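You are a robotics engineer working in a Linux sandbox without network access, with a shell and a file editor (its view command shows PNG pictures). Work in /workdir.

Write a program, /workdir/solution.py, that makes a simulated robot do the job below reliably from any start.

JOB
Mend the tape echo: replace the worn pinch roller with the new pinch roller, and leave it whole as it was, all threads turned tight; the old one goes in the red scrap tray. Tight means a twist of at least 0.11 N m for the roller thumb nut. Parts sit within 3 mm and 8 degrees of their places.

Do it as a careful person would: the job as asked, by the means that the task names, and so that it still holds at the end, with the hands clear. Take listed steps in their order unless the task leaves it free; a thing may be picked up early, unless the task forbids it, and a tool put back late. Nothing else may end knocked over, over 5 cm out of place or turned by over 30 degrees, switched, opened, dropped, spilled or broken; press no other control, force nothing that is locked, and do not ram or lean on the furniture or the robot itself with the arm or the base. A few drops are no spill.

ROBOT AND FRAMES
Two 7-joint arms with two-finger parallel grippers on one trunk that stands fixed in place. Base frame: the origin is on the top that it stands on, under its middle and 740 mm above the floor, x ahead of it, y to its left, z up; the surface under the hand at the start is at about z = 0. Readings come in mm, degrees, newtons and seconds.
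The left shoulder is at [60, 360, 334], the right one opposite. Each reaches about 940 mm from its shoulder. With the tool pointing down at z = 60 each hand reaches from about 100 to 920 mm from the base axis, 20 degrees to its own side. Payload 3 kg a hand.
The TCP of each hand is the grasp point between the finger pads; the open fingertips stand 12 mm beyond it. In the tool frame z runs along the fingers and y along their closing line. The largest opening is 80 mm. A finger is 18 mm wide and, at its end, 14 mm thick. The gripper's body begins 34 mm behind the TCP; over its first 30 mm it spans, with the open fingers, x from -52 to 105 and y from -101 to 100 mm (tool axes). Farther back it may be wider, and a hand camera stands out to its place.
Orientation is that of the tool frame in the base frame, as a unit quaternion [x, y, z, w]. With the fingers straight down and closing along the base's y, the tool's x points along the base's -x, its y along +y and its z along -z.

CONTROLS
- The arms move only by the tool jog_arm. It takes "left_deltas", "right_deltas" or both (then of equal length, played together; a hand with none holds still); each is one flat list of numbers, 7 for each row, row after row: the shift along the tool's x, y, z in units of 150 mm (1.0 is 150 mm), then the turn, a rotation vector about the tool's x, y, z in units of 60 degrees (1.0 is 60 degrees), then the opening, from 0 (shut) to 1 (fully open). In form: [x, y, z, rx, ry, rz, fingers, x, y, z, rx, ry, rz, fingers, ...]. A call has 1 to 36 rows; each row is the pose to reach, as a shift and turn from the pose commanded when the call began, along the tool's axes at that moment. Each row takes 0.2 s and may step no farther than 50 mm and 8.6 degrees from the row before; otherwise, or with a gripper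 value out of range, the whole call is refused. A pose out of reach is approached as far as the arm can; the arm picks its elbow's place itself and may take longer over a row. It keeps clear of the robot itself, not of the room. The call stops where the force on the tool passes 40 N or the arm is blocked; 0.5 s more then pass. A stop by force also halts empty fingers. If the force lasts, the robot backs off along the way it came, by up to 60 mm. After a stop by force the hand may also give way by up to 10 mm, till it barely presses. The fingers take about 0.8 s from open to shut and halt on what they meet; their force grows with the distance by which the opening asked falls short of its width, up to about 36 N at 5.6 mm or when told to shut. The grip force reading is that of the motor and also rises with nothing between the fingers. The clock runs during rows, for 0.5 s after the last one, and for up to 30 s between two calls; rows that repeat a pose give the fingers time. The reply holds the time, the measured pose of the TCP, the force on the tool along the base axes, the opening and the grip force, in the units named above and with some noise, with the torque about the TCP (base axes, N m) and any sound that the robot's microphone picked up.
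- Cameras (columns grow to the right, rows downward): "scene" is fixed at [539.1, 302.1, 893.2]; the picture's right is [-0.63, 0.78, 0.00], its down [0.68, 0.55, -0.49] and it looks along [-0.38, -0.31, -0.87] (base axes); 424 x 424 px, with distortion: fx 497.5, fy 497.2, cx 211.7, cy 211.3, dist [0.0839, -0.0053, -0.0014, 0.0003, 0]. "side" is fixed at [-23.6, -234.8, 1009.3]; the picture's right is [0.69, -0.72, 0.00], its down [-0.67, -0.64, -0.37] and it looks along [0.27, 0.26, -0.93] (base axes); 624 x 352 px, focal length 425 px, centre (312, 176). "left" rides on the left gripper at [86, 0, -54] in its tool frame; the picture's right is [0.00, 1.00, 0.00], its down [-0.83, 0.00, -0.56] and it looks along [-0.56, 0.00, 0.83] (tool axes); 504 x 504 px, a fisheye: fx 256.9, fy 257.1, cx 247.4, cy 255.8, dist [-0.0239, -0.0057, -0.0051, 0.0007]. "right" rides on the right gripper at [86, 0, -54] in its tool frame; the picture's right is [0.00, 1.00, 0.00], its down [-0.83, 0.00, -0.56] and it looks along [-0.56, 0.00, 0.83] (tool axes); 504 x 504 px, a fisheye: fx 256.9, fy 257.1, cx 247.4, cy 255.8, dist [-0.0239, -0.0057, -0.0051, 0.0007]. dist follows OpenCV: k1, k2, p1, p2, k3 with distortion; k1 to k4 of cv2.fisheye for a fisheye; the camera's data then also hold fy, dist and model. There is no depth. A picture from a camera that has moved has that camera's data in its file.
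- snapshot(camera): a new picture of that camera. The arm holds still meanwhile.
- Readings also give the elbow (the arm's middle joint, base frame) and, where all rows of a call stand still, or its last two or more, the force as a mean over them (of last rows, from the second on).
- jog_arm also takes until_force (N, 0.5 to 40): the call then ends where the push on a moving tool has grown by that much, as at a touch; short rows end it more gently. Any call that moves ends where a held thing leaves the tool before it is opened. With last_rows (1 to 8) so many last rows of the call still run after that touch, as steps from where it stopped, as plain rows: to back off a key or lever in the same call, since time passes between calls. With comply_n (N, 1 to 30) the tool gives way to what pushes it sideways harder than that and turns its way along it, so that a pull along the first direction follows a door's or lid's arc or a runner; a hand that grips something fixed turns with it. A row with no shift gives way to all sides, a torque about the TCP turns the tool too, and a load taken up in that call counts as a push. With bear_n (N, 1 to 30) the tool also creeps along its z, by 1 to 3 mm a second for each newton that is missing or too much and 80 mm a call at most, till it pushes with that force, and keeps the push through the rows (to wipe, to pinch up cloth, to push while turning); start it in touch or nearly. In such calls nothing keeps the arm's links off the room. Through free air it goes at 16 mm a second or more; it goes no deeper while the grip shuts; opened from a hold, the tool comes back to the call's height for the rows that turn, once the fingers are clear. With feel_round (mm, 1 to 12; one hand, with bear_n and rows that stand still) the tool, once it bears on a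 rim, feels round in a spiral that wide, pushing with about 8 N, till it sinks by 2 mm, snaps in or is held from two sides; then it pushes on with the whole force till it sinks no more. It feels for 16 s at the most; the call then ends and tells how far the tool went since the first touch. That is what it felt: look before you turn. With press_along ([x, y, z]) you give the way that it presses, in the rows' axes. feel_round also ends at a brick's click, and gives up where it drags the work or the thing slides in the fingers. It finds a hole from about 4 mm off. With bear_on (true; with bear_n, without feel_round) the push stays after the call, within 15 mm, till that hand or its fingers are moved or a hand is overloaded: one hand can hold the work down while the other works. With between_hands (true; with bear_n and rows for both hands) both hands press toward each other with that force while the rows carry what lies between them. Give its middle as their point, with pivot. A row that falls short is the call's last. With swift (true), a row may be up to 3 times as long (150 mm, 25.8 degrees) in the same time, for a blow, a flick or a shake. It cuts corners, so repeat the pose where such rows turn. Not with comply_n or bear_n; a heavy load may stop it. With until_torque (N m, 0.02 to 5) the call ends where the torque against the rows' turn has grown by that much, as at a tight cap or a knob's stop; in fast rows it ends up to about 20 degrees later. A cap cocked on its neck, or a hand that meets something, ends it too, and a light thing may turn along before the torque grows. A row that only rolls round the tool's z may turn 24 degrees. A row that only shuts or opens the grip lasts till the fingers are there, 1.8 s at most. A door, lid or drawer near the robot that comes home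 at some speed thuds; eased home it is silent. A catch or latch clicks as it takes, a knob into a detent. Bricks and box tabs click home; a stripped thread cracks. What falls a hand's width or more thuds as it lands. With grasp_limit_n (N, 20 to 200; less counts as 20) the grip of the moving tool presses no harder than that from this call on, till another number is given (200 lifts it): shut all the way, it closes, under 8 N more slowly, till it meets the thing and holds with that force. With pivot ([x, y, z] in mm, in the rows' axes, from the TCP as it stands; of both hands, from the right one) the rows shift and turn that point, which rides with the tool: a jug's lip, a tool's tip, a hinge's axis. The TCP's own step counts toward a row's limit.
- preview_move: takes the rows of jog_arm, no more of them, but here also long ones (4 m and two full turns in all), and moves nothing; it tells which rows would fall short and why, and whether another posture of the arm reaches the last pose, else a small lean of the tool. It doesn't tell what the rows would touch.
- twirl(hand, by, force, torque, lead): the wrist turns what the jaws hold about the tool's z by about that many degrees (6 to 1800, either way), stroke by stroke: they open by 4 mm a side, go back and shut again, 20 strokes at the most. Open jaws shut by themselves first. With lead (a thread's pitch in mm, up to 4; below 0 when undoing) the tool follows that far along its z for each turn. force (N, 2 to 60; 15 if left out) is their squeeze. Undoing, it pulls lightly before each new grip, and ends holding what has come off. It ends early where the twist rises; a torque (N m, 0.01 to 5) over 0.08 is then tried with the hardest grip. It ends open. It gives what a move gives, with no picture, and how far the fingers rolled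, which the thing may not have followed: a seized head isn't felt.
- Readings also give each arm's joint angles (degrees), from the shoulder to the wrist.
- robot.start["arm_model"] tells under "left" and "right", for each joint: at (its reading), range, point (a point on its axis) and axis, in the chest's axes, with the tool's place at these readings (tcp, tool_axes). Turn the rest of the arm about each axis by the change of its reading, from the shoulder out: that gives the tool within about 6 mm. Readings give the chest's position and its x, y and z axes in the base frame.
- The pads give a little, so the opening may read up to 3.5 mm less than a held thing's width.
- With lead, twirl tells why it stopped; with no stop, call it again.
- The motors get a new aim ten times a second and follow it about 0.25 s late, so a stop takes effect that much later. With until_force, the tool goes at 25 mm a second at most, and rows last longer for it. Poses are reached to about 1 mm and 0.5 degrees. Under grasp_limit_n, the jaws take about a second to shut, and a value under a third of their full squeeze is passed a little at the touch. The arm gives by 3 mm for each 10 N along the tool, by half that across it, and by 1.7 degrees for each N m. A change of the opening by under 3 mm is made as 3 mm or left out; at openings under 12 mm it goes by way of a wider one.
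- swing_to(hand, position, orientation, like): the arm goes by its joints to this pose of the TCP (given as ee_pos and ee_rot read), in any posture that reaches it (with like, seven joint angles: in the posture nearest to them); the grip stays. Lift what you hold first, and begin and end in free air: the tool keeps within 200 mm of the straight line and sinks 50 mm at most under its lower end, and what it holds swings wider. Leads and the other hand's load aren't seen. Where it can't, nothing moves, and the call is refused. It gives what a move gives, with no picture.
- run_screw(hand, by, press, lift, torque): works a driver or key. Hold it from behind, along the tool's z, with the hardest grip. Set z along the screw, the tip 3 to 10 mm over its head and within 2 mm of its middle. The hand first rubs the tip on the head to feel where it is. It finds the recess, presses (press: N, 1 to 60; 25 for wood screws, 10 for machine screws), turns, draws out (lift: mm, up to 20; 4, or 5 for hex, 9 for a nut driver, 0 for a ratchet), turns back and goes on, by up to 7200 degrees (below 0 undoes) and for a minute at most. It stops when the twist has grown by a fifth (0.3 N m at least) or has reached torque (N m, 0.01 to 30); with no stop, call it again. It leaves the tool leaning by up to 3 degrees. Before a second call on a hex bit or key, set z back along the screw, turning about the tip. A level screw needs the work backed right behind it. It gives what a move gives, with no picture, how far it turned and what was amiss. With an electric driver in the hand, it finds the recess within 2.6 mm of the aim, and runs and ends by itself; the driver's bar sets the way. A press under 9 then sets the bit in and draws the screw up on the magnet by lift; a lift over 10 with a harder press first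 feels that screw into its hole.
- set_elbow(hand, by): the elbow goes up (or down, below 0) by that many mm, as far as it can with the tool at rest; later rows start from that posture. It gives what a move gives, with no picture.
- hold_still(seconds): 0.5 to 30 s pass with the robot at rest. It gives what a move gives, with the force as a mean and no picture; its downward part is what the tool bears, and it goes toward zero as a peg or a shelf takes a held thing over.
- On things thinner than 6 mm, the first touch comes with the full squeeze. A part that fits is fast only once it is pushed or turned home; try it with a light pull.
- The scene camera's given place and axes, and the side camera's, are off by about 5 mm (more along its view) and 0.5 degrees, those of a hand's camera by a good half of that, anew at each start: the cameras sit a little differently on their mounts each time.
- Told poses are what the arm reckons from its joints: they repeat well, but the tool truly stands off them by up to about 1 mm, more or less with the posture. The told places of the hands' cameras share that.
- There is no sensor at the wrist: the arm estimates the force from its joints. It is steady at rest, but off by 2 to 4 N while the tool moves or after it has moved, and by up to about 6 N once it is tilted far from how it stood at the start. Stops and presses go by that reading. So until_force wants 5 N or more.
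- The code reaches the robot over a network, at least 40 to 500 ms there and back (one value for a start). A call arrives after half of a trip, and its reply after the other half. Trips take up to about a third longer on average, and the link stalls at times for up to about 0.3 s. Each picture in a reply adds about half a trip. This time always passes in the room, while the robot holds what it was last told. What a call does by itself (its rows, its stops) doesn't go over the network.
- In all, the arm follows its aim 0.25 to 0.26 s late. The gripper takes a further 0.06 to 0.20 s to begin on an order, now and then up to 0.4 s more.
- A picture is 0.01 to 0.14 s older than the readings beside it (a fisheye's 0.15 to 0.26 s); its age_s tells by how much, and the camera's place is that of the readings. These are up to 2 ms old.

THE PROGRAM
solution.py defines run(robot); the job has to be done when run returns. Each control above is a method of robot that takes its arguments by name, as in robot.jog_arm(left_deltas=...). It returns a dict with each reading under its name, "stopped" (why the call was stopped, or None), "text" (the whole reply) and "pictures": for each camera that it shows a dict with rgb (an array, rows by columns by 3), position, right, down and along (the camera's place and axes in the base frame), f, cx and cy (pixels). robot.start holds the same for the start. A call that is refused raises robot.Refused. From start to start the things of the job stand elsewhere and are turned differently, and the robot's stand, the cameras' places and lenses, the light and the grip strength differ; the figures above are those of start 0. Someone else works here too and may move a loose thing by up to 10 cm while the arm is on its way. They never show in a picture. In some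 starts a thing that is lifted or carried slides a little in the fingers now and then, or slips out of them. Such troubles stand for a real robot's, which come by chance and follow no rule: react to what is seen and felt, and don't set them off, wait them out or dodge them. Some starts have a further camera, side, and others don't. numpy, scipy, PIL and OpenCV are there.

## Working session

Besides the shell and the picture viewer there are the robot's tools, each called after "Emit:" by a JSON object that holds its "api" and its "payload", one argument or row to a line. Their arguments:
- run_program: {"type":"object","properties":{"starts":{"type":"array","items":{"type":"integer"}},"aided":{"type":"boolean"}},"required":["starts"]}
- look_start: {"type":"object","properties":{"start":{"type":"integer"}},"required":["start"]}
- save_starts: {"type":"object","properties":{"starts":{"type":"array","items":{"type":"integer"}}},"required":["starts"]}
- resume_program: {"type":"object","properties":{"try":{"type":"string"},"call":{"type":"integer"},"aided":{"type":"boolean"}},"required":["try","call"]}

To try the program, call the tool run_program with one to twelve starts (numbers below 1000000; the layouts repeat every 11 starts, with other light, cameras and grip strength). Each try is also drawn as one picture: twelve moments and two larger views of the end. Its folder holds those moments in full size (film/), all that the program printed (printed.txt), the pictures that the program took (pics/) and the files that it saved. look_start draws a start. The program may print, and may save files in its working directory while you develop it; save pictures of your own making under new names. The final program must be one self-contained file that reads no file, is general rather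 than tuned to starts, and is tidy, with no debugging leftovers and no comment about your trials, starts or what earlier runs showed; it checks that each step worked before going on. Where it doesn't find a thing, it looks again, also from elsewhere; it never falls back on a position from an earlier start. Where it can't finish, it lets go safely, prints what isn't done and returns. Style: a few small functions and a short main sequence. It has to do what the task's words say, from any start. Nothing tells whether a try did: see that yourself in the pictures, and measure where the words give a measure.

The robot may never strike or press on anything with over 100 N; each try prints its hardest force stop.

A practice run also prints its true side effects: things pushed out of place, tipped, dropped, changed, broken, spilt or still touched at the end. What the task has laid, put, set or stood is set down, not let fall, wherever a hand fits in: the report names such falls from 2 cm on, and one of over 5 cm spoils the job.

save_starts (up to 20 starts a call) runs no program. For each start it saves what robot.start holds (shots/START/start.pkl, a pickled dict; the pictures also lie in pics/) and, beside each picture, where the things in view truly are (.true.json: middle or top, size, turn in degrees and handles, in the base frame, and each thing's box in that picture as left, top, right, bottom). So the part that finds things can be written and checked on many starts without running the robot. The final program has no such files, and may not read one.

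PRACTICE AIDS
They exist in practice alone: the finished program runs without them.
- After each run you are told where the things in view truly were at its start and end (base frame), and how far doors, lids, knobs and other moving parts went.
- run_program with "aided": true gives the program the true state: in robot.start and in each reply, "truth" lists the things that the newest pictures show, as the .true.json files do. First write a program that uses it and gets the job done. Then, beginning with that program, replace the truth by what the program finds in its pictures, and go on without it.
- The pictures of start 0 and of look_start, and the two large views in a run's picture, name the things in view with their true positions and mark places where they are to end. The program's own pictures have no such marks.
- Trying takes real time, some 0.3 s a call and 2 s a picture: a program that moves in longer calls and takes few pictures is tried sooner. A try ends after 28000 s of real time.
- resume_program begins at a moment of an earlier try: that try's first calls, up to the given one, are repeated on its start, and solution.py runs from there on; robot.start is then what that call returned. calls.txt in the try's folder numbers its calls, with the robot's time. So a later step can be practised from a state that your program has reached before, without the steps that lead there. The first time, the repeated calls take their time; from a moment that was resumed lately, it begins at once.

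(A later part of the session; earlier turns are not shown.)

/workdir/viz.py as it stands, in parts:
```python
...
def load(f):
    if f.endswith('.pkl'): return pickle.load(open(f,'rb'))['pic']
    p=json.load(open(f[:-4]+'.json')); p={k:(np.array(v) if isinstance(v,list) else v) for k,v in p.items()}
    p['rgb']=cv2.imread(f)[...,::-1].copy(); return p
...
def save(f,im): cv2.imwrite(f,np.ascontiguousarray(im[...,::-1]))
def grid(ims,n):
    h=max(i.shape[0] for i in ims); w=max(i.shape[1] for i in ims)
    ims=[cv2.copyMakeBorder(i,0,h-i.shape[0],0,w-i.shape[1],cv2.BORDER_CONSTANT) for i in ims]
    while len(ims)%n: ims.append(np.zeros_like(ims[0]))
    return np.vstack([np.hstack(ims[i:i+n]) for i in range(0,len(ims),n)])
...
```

```bash
cd /workdir; ls runs/006_start11 runs/005_start0 runs/003_start0 runs/004_start0; cat > tmp/v1.py <<'E'
import sys; sys.path.insert(0,'/workdir')
from viz import *
ims=[]
for s in (11,13,18):
    for n in ('sl','sm','sr','h0'):
        try: ims.append(load(f'runs/006_start{s}/{n}.pkl')['rgb'])
        except Exception as e: print(e); ims.append(np.zeros((504,504,3),np.uint8))
save('tmp/a.png',grid(ims,4))
import pickle
d=pickle.load(open('runs/006_start11/sl.pkl','rb')); print({k:(v if k!='rgb' else v.shape) for k,v in d['pic'].items()}); print(d['truth']); print(d['r'].keys())
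E
python tmp/v1.py
```

```text
runs/003_start0:
calls.txt
film
film.png
h0.pkl
h1.pkl
h2.pkl
h3.pkl
h4.pkl
h5.pkl
h6.pkl
pics
printed.txt
s0.pkl
s1.pkl
s2.pkl
s3.pkl
s4.pkl
s5.pkl
solution.py

runs/004_start0:
calls.txt
film
film.png
h0.pkl
h2.pkl
h3.pkl
h4.pkl
h5.pkl
h6.pkl
n0.pkl
n1.pkl
pics
printed.txt
solution.py

runs/005_start0:
a1.pkl
bare0.pkl
bare1.pkl
bare2.pkl
bare3.pkl
calls.txt
film
film.png
new_grip.pkl
new_held.pkl
new_table.pkl
nut_held.pkl
nut_parked.pkl
nut_rel.pkl
pics
printed.txt
roller_grip.pkl
roller_held.pkl
roller_on.pkl
roller_parked.pkl
solution.py
washer_grip.pkl
washer_held.pkl
washer_on.pkl
washer_parked.pkl

runs/006_start11:
calls.txt
film
film.png
h0.pkl
h1.pkl
pics
printed.txt
sl.pkl
sm.pkl
solution.py
sr.pkl
sr2.pkl
{'position': array([330.3, 299.6, 480.6]), 'right': array([9.0e-04, 1.0e+00, 1.3e-03]), 'down': array([ 0.9699, -0.0012,  0.2433]), 'along': array([ 0.2433,  0.0011, -0.9699]), 'f': 256.9, 'cx': 247.4, 'cy': 255.8, 'fy': 257.1, 'dist': array([-0.0239, -0.0057, -0.0051,  0.0007]), 'model': 'fisheye', 'age_s': 0.232, 'rgb': (504, 504, 3)}
[{'name': 'tape echo', 'centre': [210.0, -76.0, 55.0], 'size': [280.0, 202.0, 110.0], 'yaw': -102.0, 'tilt': 0, 'foot_top_z': [0.0, 110.0]}, {'name': 'new pinch roller', 'centre': [260.0, -285.0, 8.0], 'size': [37.0, 37.0, 16.0], 'yaw': 143.0, 'tilt': 0, 'foot_top_z': [0.0, 16.0]}, {'name': 'green roller hood', 'centre': [181.0, -136.0, 101.0], 'size': [91.0, 75.0, 77.0], 'yaw': -102.0, 'tilt': 0, 'foot_top_z': [62.0, 139.0]}, {'name': 'red scrap tray inside', 'top': [310.0, 207.0, 4.0], 'size': [96.0, 96.0], 'yaw': -76.0}, {'name': 'pen pot', 'centre': [510.0, 370.0, 49.0], 'size': [80.0, 80.0, 98.0], 'yaw': -71.0, 'tilt': 0, 'foot_top_z': [0.0, 98.0]}, {'name': 'red scrap tray', 'centre': [310.0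, 207.0, 18.0], 'size': [110.0, 110.0, 35.0], 'yaw': -76.0, 'tilt': 0, 'foot_top_z': [0.0, 35.0]}, {'name': 'insulating tape', 'centre': [330.0, 450.0, 10.0], 'size': [62.0, 62.0, 19.0], 'yaw': -76.0, 'tilt': 0, 'foot_top_z': [0.0, 19.0]}, {'name': 'duct tape', 'centre': [520.0, -480.0, 24.0], 'size': [115.0, 115.0, 48.0], 'yaw': -105.0, 'tilt': 0, 'foot_top_z': [0.0, 48.0]}, {'name': 'enamel mug', 'centre': [350.0, -550.0, 40.0], 'size': [118.0, 86.0, 80.0], 'yaw': -102.0, 'tilt': 0, 'foot_top_z': [0.0, 80.0], 'handles': [[338.0, -606.0, 51.0]]}, {'name': 'tape echo leaflet', 'centre': [529.0, 24.0, 133.0], 'size': [420.0, 193.0, 265.0], 'yaw': -91.0, 'tilt': 0, 'foot_top_z': [0.0, 265.0]}]
dict_keys(['stopped', 'text', 'taken', 'truth'])
```

View /workdir/tmp/a.png

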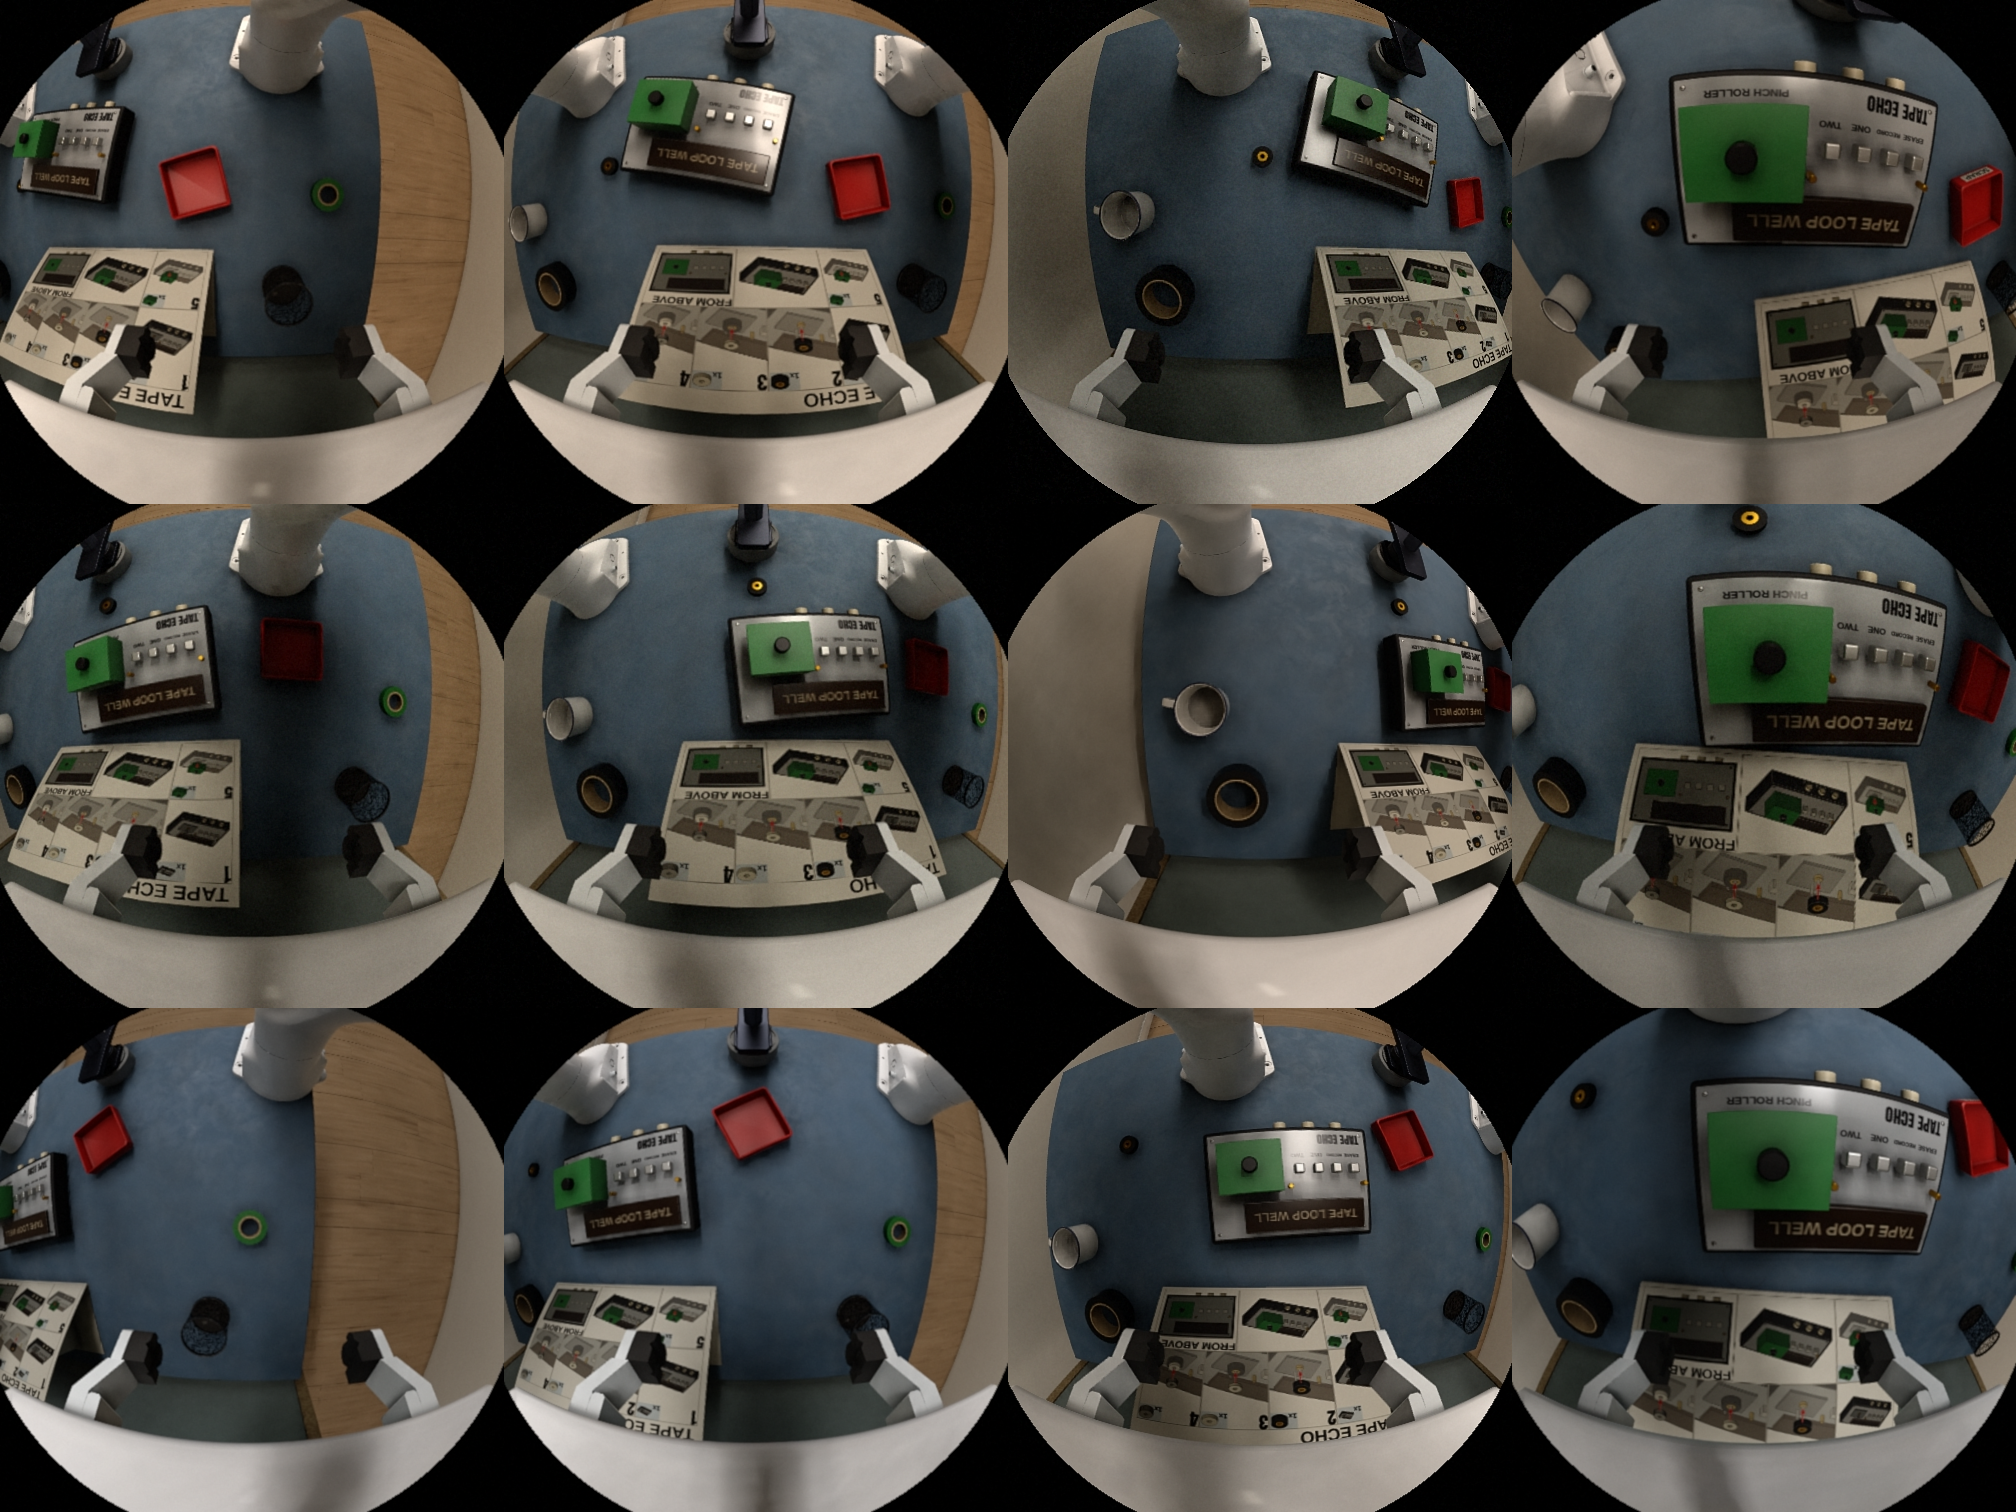

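```bash
cd /workdir; cat > tmp/v1.py <<'E'
import sys; sys.path.insert(0,'/workdir')
from viz import *
ims=[]
for n in 'a1 nut_held nut_parked washer_on washer_grip washer_held roller_on roller_held bare0 bare2 new_table new_held'.split():
    im=load(f'runs/005_start0/{n}.pkl')['rgb'].copy(); cv2.putText(im,n,(5,20),0,0.6,(255,255,0)); ims.append(im)
save('tmp/a.png',grid(ims,4))
E
python tmp/v1.py; cat runs/005_start0/solution.py | tail -70; cat runs/006_start11/solution.py | tail -40
```

```text
from scipy.spatial.transform import Rotation as Rot
DOWN = np.array([[-1.,0,0],[0,1,0],[0,0,-1]])
def down(yaw=0., pitch=0.):
    return Rot.from_euler('z',yaw,degrees=True).as_matrix() @ Rot.from_euler('y',-pitch,degrees=True).as_matrix() @ DOWN
class Arm:
    def __init__(s, robot, name):
        s.robot, s.name, s.r = robot, name, robot.start
        s.grip = min(1,s.r[name+'_opening']/80)
        s.n=0
    def get(s,k): return np.array(s.r[s.name+'_'+k],float)
    @property
    def pos(s): return s.get('ee_pos')
    @property
    def rot(s): return Rot.from_quat(s.get('ee_rot')).as_matrix()
    def show(s,tag=''):
        print(tag, 't',s.r['time'], s.name, 'pos',s.pos,'rv',np.round(Rot.from_matrix(s.rot@DOWN.T).as_rotvec(degrees=True),2),'F',s.get('wrist_force'),'T',s.get('ft_torque'),'op',s.get('opening'),'gf',s.get('finger_force'),'stop',s.r['stopped'],'q',s.get('joint angles'))
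    def move(s,pos=None,rot=None,grip=None,step=40.,turn=8.,hold=0,**kw):
        p0,R0=s.pos,s.rot
        pos=p0 if pos is None else np.array(pos,float); rot=R0 if rot is None else rot
        if grip is not None: s.grip=grip
        d=R0.T@(pos-p0); rv=Rot.from_matrix(R0.T@rot).as_rotvec(degrees=True)
        n=int(max(1,np.ceil(np.linalg.norm(d)/step),np.ceil(np.linalg.norm(rv)/turn)))
        rows=[[*(d*min(1,k/n)/150),*(rv*min(1,k/n)/60),s.grip] for k in range(1,n+1+hold)]
        s.r=s.robot.jog_arm(**{s.name+'_deltas':[float(v) for r in rows for v in r]},**kw)
        s.show('move')
        return s.r
    def snap(s,tag=None,cam=None):
        r=s.robot.snapshot(camera=cam or s.name)
        p=r['pictures'][cam or s.name]
        if tag: pickle.dump(dict(pic=p,truth=r.get('truth'),r={k:v for k,v in r.items() if k!='pictures'}),open(tag+'.pkl','wb'))
        return p
def truth(r,name):
    t=r['truth']
    t=t['things'] if isinstance(t,dict) else t
    for x in t:
        if x['name']==name: return x
def tr(robot,names=('nut','washer','roller')):
    t=robot.snapshot(camera='left')['truth']
    for x in t:
        if any(n in x['name'] for n in names) and 'hood' not in x['name']: print('    ',x)
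def brief(t): return [l for l in t.split('\n') if not l.startswith(('left_','right_','chest'))]
def M(u,v,z):
    a=np.radians(-12); return np.array([175+u*np.cos(a)-v*np.sin(a),-135+u*np.sin(a)+v*np.cos(a),z])
def run(robot):
    L=Arm(robot,'left'); R=Arm(robot,'right')
    Q=down(-12); L.grip=0
    def exact(p):
        L.move(p,Q); L.move(p,Q)
    L.move(M(0,0,140),Q,grasp_limit_n=200); L.snap('nut_held')
    L.move(M(87,20,140),Q); L.move(M(87,20,95),Q); L.snap('a1')
    L.move(M(87,20,72),Q,until_force=5,step=2); print(brief(L.r['text'])); tr(robot,('nut',))
    L.move(grip=0.5); L.snap('nut_rel'); L.move(M(87,20,140),Q); L.snap('nut_parked'); tr(robot,('nut',))
    L.move(M(0,0,140),Q); L.snap('washer_on'); exact(M(0,0,105.5)); L.move(grip=0); L.snap('washer_grip')
    L.move(M(0,0,140),Q,step=5); L.snap('washer_held')
    L.move(M(87,80,140),Q); L.move(M(87,80,95),Q)
    L.move(M(87,80,72),Q,until_force=5,step=2); print(brief(L.r['text'])); tr(robot,('washer',))
    L.move(grip=0.65); L.move(M(87,80,140),Q); L.snap('washer_parked')
    L.move(M(0,0,140),Q); L.snap('roller_on'); exact(M(0,0,90)); L.move(grip=0); L.snap('roller_grip')
    L.move(M(0,0,140),Q,step=5); L.snap('roller_held')
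    L.move(M(87,145,140),Q); L.move(M(87,145,95),Q)
    L.move(M(87,145,72),Q,until_force=5,step=2); print(brief(L.r['text'])); tr(robot)
    L.move(grip=0.65); L.move(M(87,145,140),Q); L.snap('roller_parked')
    L.move(M(30,0,160),Q); L.snap('bare0')
    L.move(M(0,0,140),Q); L.snap('bare1')
    L.move(M(0,0,125),Q); L.snap('bare2')
    L.move(M(0,0,125),down(-102)); L.snap('bare3')
    L.move([260,-285,150],Q); L.move([260,-285,60],Q); L.snap('new_table')
    exact([260,-285,14]); L.move(grip=0); L.snap('new_grip')
    L.move([260,-285,140],Q); L.move(M(0,0,140),Q); exact(M(0,0,128)); L.snap('new_held')
    L.move(M(0,0,86),Q,until_force=6,step=2); print(brief(L.r['text'])); tr(robot)
    def get(s,k): return np.array(s.r[s.name+'_'+k],float)
    @property
    def pos(s): return s.get('ee_pos')
    @property
    def rot(s): return Rot.from_quat(s.get('ee_rot')).as_matrix()
    def show(s,tag=''):
        print(tag, 't',s.r['time'], s.name, 'pos',s.pos,'rv',np.round(Rot.from_matrix(s.rot@DOWN.T).as_rotvec(degrees=True),2),'F',s.get('wrist_force'),'T',s.get('ft_torque'),'op',s.get('opening'),'gf',s.get('finger_force'),'stop',s.r['stopped'],'q',s.get('joint angles'))
    def move(s,pos=None,rot=None,grip=None,step=40.,turn=8.,hold=0,**kw):
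        p0,R0=s.pos,s.rot
        pos=p0 if pos is None else np.array(pos,float); rot=R0 if rot is None else rot
        if grip is not None: s.grip=grip
        d=R0.T@(pos-p0); rv=Rot.from_matrix(R0.T@rot).as_rotvec(degrees=True)
        n=int(max(1,np.ceil(np.linalg.norm(d)/step),np.ceil(np.linalg.norm(rv)/turn)))
        rows=[[*(d*min(1,k/n)/150),*(rv*min(1,k/n)/60),s.grip] for k in range(1,n+1+hold)]
        s.r=s.robot.jog_arm(**{s.name+'_deltas':[float(v) for r in rows for v in r]},**kw)
        s.show('move')
        return s.r
    def snap(s,tag=None,cam=None):
        r=s.robot.snapshot(camera=cam or s.name)
        p=r['pictures'][cam or s.name]
        if tag: pickle.dump(dict(pic=p,truth=r.get('truth'),r={k:v for k,v in r.items() if k!='pictures'}),open(tag+'.pkl','wb'))
        return p
def truth(r,name):
    t=r['truth']
    t=t['things'] if isinstance(t,dict) else t
    for x in t:
        if x['name']==name: return x
def campose(c,yaw,pitch):
    R=down(yaw,pitch); return np.array(c)-R@np.array([86,0,-54]),R
def run(robot):
    L=Arm(robot,'left'); R=Arm(robot,'right')
    L.move(L.pos*[1,1,0]+[0,0,430]); R.move(R.pos*[1,1,0]+[0,0,430])
    R.move(*campose([330,-300,480],0,-20))
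    L.move(*campose([330,300,480],0,-20))
    L.snap('sl'); R.snap('sr')
    R.move(*campose([330,-520,480],0,-20)); R.snap('sr2')
    L.move(*campose([330,0,480],0,-20)); L.snap('sm')
    h=truth(robot.start,'green roller hood'); yaw=h['yaw']+90; c=np.array(h['centre'])
    L.move([c[0]+50,c[1],330],down(yaw)); L.move([c[0]+50,c[1],250],down(yaw)); L.snap('h0')
    L.move([c[0],c[1],175],down(yaw)); L.snap('h1')
```

View /workdir/tmp/a.png

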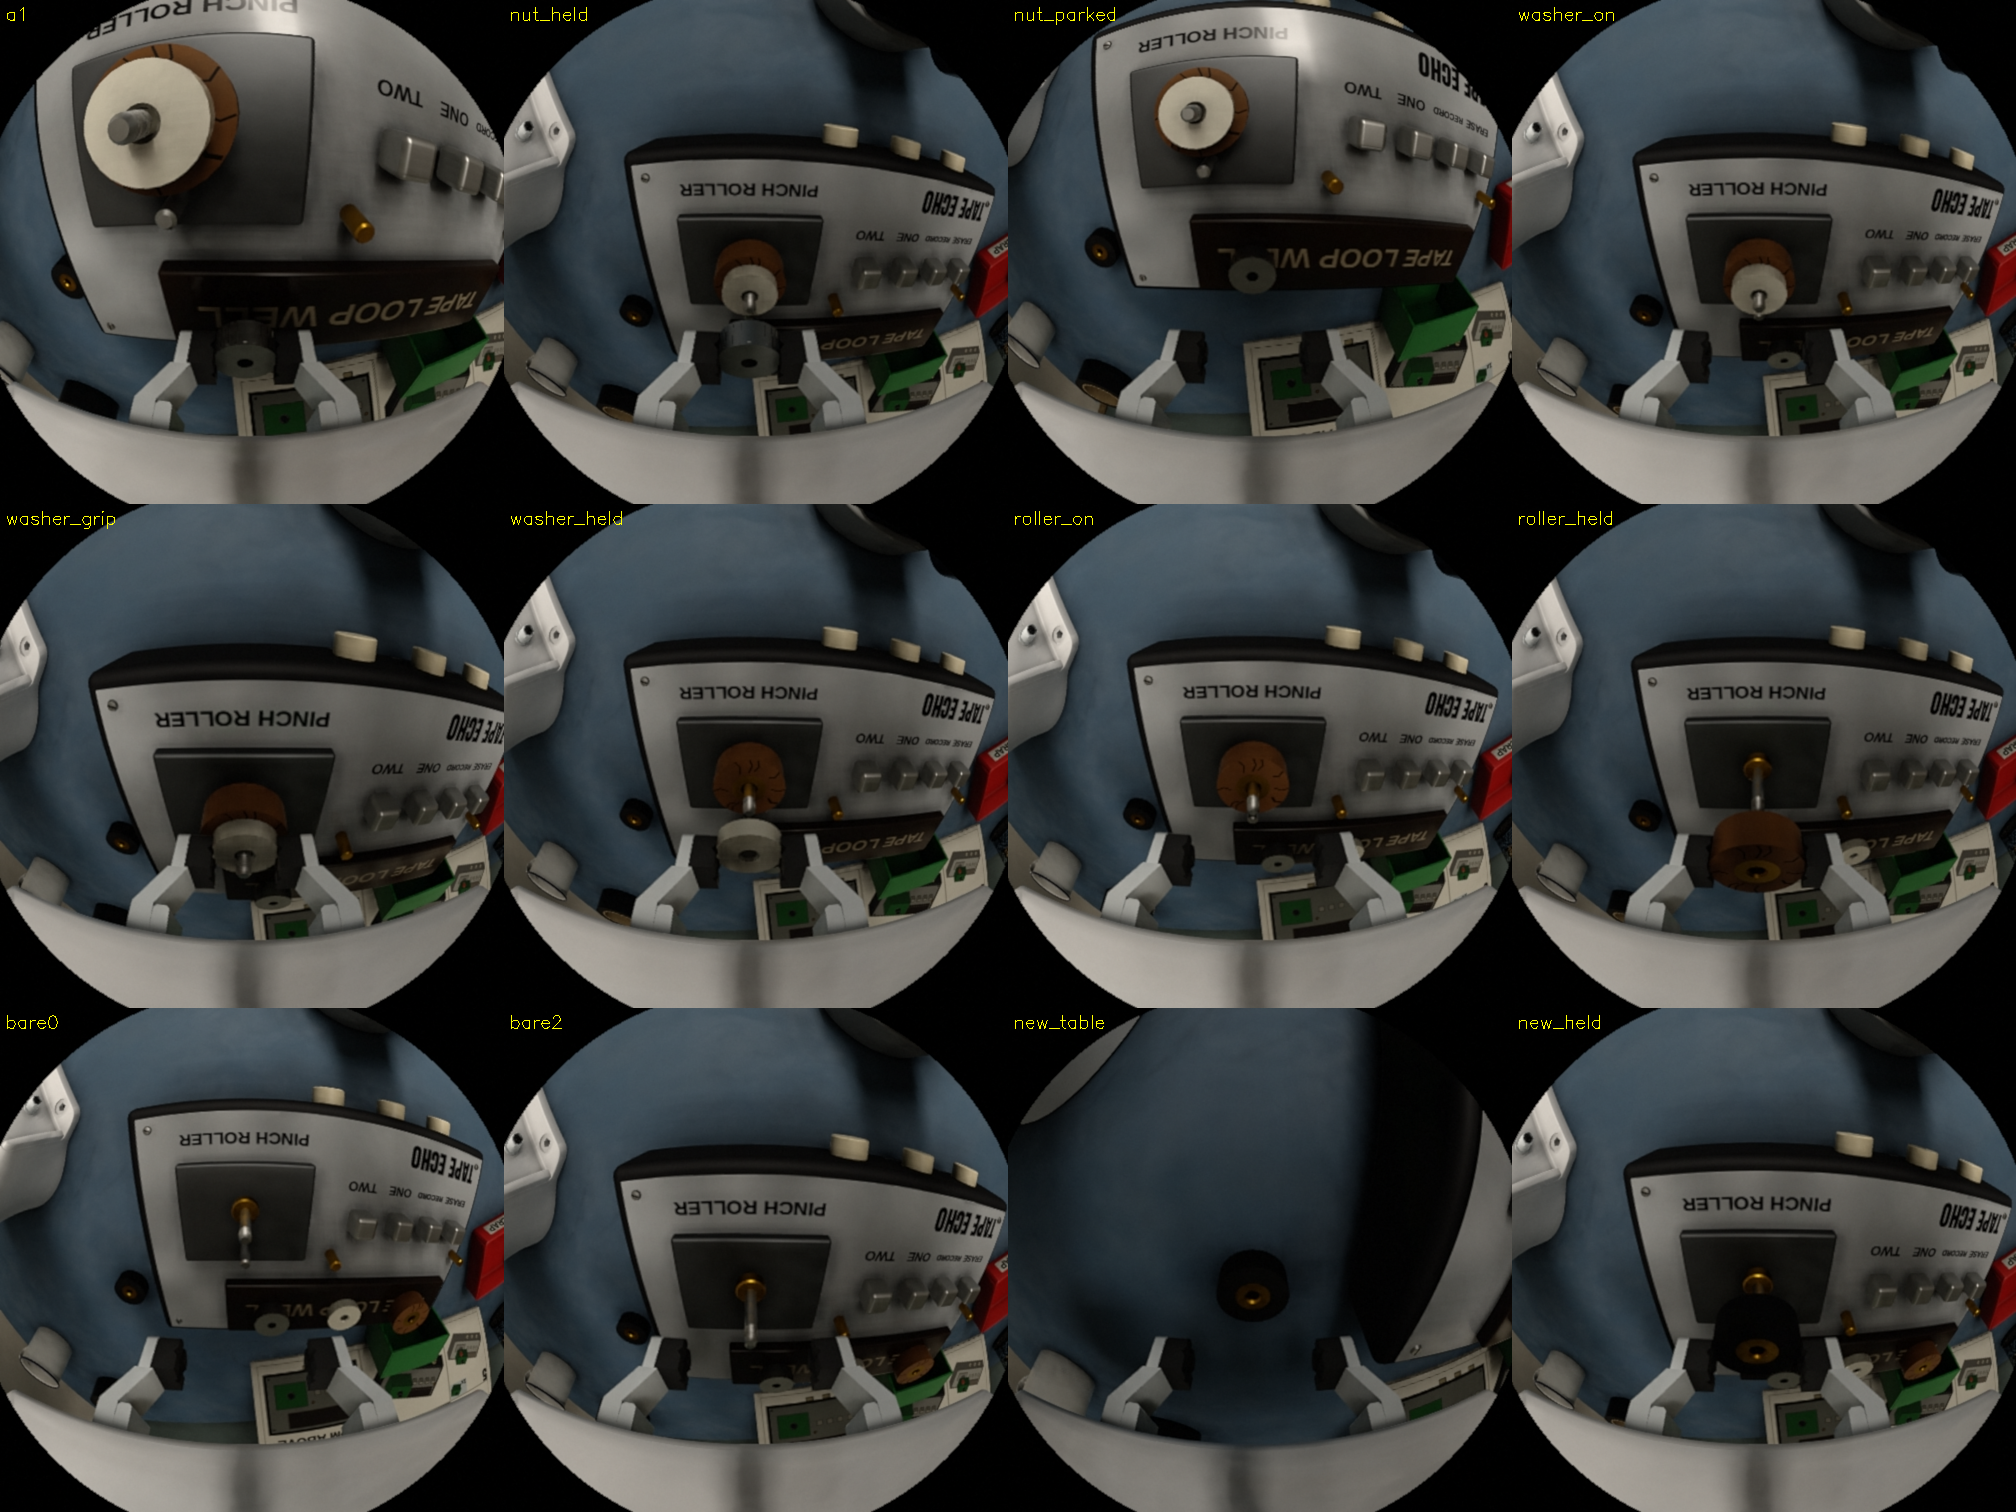

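```bash
cd /workdir; df -h . | tail -1; du -sh runs; ls runs/005_start0/pics | head -50; tail -30 runs/005_start0/calls.txt | cut -c1-200; cat runs/005_start0/pics/*left.json | head -c 700; echo; python - <<'E'
import pickle
d=pickle.load(open('runs/005_start0/nut_held.pkl','rb')); print(d['r']['text'], d['r']['taken'])
s=pickle.load(open('shots/3/start.pkl','rb')); print(s.keys())
for i in range(11):
    s=pickle.load(open(f'shots/{i}/start.pkl','rb')); print(i,s['left_ee_pos'],s['right_ee_pos'],s['left_ee_rot'],s['right_ee_rot'],s['chest position'])
E
```

```text
/dev/vda        252G  1.7G   80G   2% /
218M	runs
049_left.json
049_left.png
052_left.json
052_left.png
054_left.json
054_left.png
056_left.json
056_left.png
058_left.json
058_left.png
059_left.json
059_left.png
061_left.json
061_left.png
065_left.json
065_left.png
068_left.json
068_left.png
072_left.json
072_left.png
075_left.json
075_left.png
077_left.json
077_left.png
081_left.json
081_left.png
084_left.json
084_left.png
088_left.json
088_left.png
091_left.json
091_left.png
093_left.json
093_left.png
095_left.json
095_left.png
097_left.json
097_left.png
099_left.json
099_left.png
103_left.json
103_left.png
107_left.json
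107_left.png
112_left.json
112_left.png
114_left.json
114_left.png
71 271.0 s snapshot
72 272.6 s jog_arm
73 273.5 s jog_arm
74 275.4 s jog_arm
75 275.5 s snapshot
76 276.5 s jog_arm
77 277.5 s jog_arm
78 277.5 s snapshot
79 278.9 s jog_arm
80 279.0 s snapshot
81 279.8 s jog_arm
82 279.8 s snapshot
83 280.8 s jog_arm
84 280.9 s snapshot
85 283.9 s jog_arm
86 283.9 s snapshot
87 287.2 s jog_arm
88 288.4 s jog_arm
89 288.4 s snapshot
90 289.6 s jog_arm
91 290.4 s jog_arm
92 292.1 s jog_arm
93 292.1 s snapshot
94 293.5 s jog_arm
95 295.2 s jog_arm
96 296.0 s jog_arm
97 296.8 s jog_arm
98 296.8 s snapshot
99 300.7 s jog_arm
100 300.8 s snapshot
{"position": [90.7, -117.3, 194.5], "right": [0.207, 0.9784, 0.0017], "down": [0.809, -0.1721, 0.562], "along": [0.5502, -0.1149, -0.8272], "f": 256.9, "cx": 247.4, "cy": 255.8, "fy": 257.1, "dist": [-0.0239, -0.0057, -0.0051, 0.0007], "model": "fisheye", "age_s": 0.241}{"position": [179.5, -115.7, 150.1], "right": [0.208, 0.9781, 0.0012], "down": [0.8091, -0.1726, 0.5618], "along": [0.5497, -0.1159, -0.8273], "f": 256.9, "cx": 247.4, "cy": 255.8, "fy": 257.1, "dist": [-0.0239, -0.0057, -0.0051, 0.0007], "model": "fisheye", "age_s": 0.218}{"position": [179.6, -116.3, 139.5], "right": [0.2069, 0.9784, 0.0015], "down": [0.8095, -0.172, 0.5614], "along": [0.5495, -0.1151, -0.8275], "f": 256.9, 
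taken 
dict_keys(['stopped', 'text', 'time', 'left_ee_pos', 'left_ee_rot', 'left_wrist_force', 'left_ft_torque', 'left_opening', 'left_finger_force', 'left_joint angles', 'left_elbow', 'right_ee_pos', 'right_ee_rot', 'right_wrist_force', 'right_ft_torque', 'right_opening', 'right_finger_force', 'right_joint angles', 'right_elbow', 'chest position', 'chest axes', 'pictures', 'arm_model'])
0 [483.7, -39.5, 414.5] [343.4, -412.7, 376.2] [0.0, 1.0, 0.0, 0.0] [0.0, 1.0, 0.0, 0.0] [0.2, -0.1, 334.0]
1 [597.8, 227.2, 336.8] [602.3, -204.7, 375.4] [0.0, 1.0, 0.0, 0.0] [0.0, 1.0, 0.0, 0.0] [-0.1, 0.1, 333.9]
2 [418.8, 390.2, 351.6] [530.1, 0.8, 331.0] [0.0, 1.0, 0.0, 0.0] [0.001, 1.0, 0.0, 0.0] [0.1, 0.0, 334.1]
3 [484.7, -26.9, 418.8] [451.7, -499.9, 380.5] [0.0, 1.0, -0.001, 0.001] [0.001, 1.0, 0.0, 0.0] [0.1, 0.1, 334.0]
4 [473.3, 237.8, 368.6] [539.9, -160.9, 338.1] [0.0, 1.0, 0.0, 0.0] [-0.001, 1.0, -0.001, 0.001] [0.1, 0.2, 334.2]
5 [549.4, 90.6, 353.9] [480.0, -404.9, 366.5] [0.0, 1.0, 0.0, 0.0] [0.0, 1.0, 0.0, 0.0] [-0.0, 0.1, 333.9]
6 [637.0, 215.9, 346.5] [537.7, -248.3, 360.6] [0.0, 1.0, 0.0, 0.0] [-0.002, 1.0, 0.0, 0.0] [-0.1, 0.2, 334.1]
7 [484.9, -17.3, 383.9] [399.3, -497.2, 378.2] [0.0, 1.0, 0.0, 0.0] [-0.001, 1.0, 0.0, -0.001] [-0.1, 0.1, 334.1]
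8 [552.4, 198.1, 320.8] [515.8, -263.9, 320.9] [0.0, 1.0, 0.0, 0.0] [0.001, 1.0, 0.0, 0.0] [-0.0, -0.1, 333.7]
9 [526.6, -2.1, 379.9] [399.6, -446.5, 384.2] [0.0, 1.0, 0.0, 0.0] [0.0, 1.0, 0.001, -0.001] [-0.0, 0.1, 334.1]
10 [484.6, 25.9, 400.8] [427.1, -536.3, 344.1] [0.0, 1.0, 0.0, 0.0] [0.001, 1.0, 0.001, 0.0] [-0.0, 0.0, 334.0]
```

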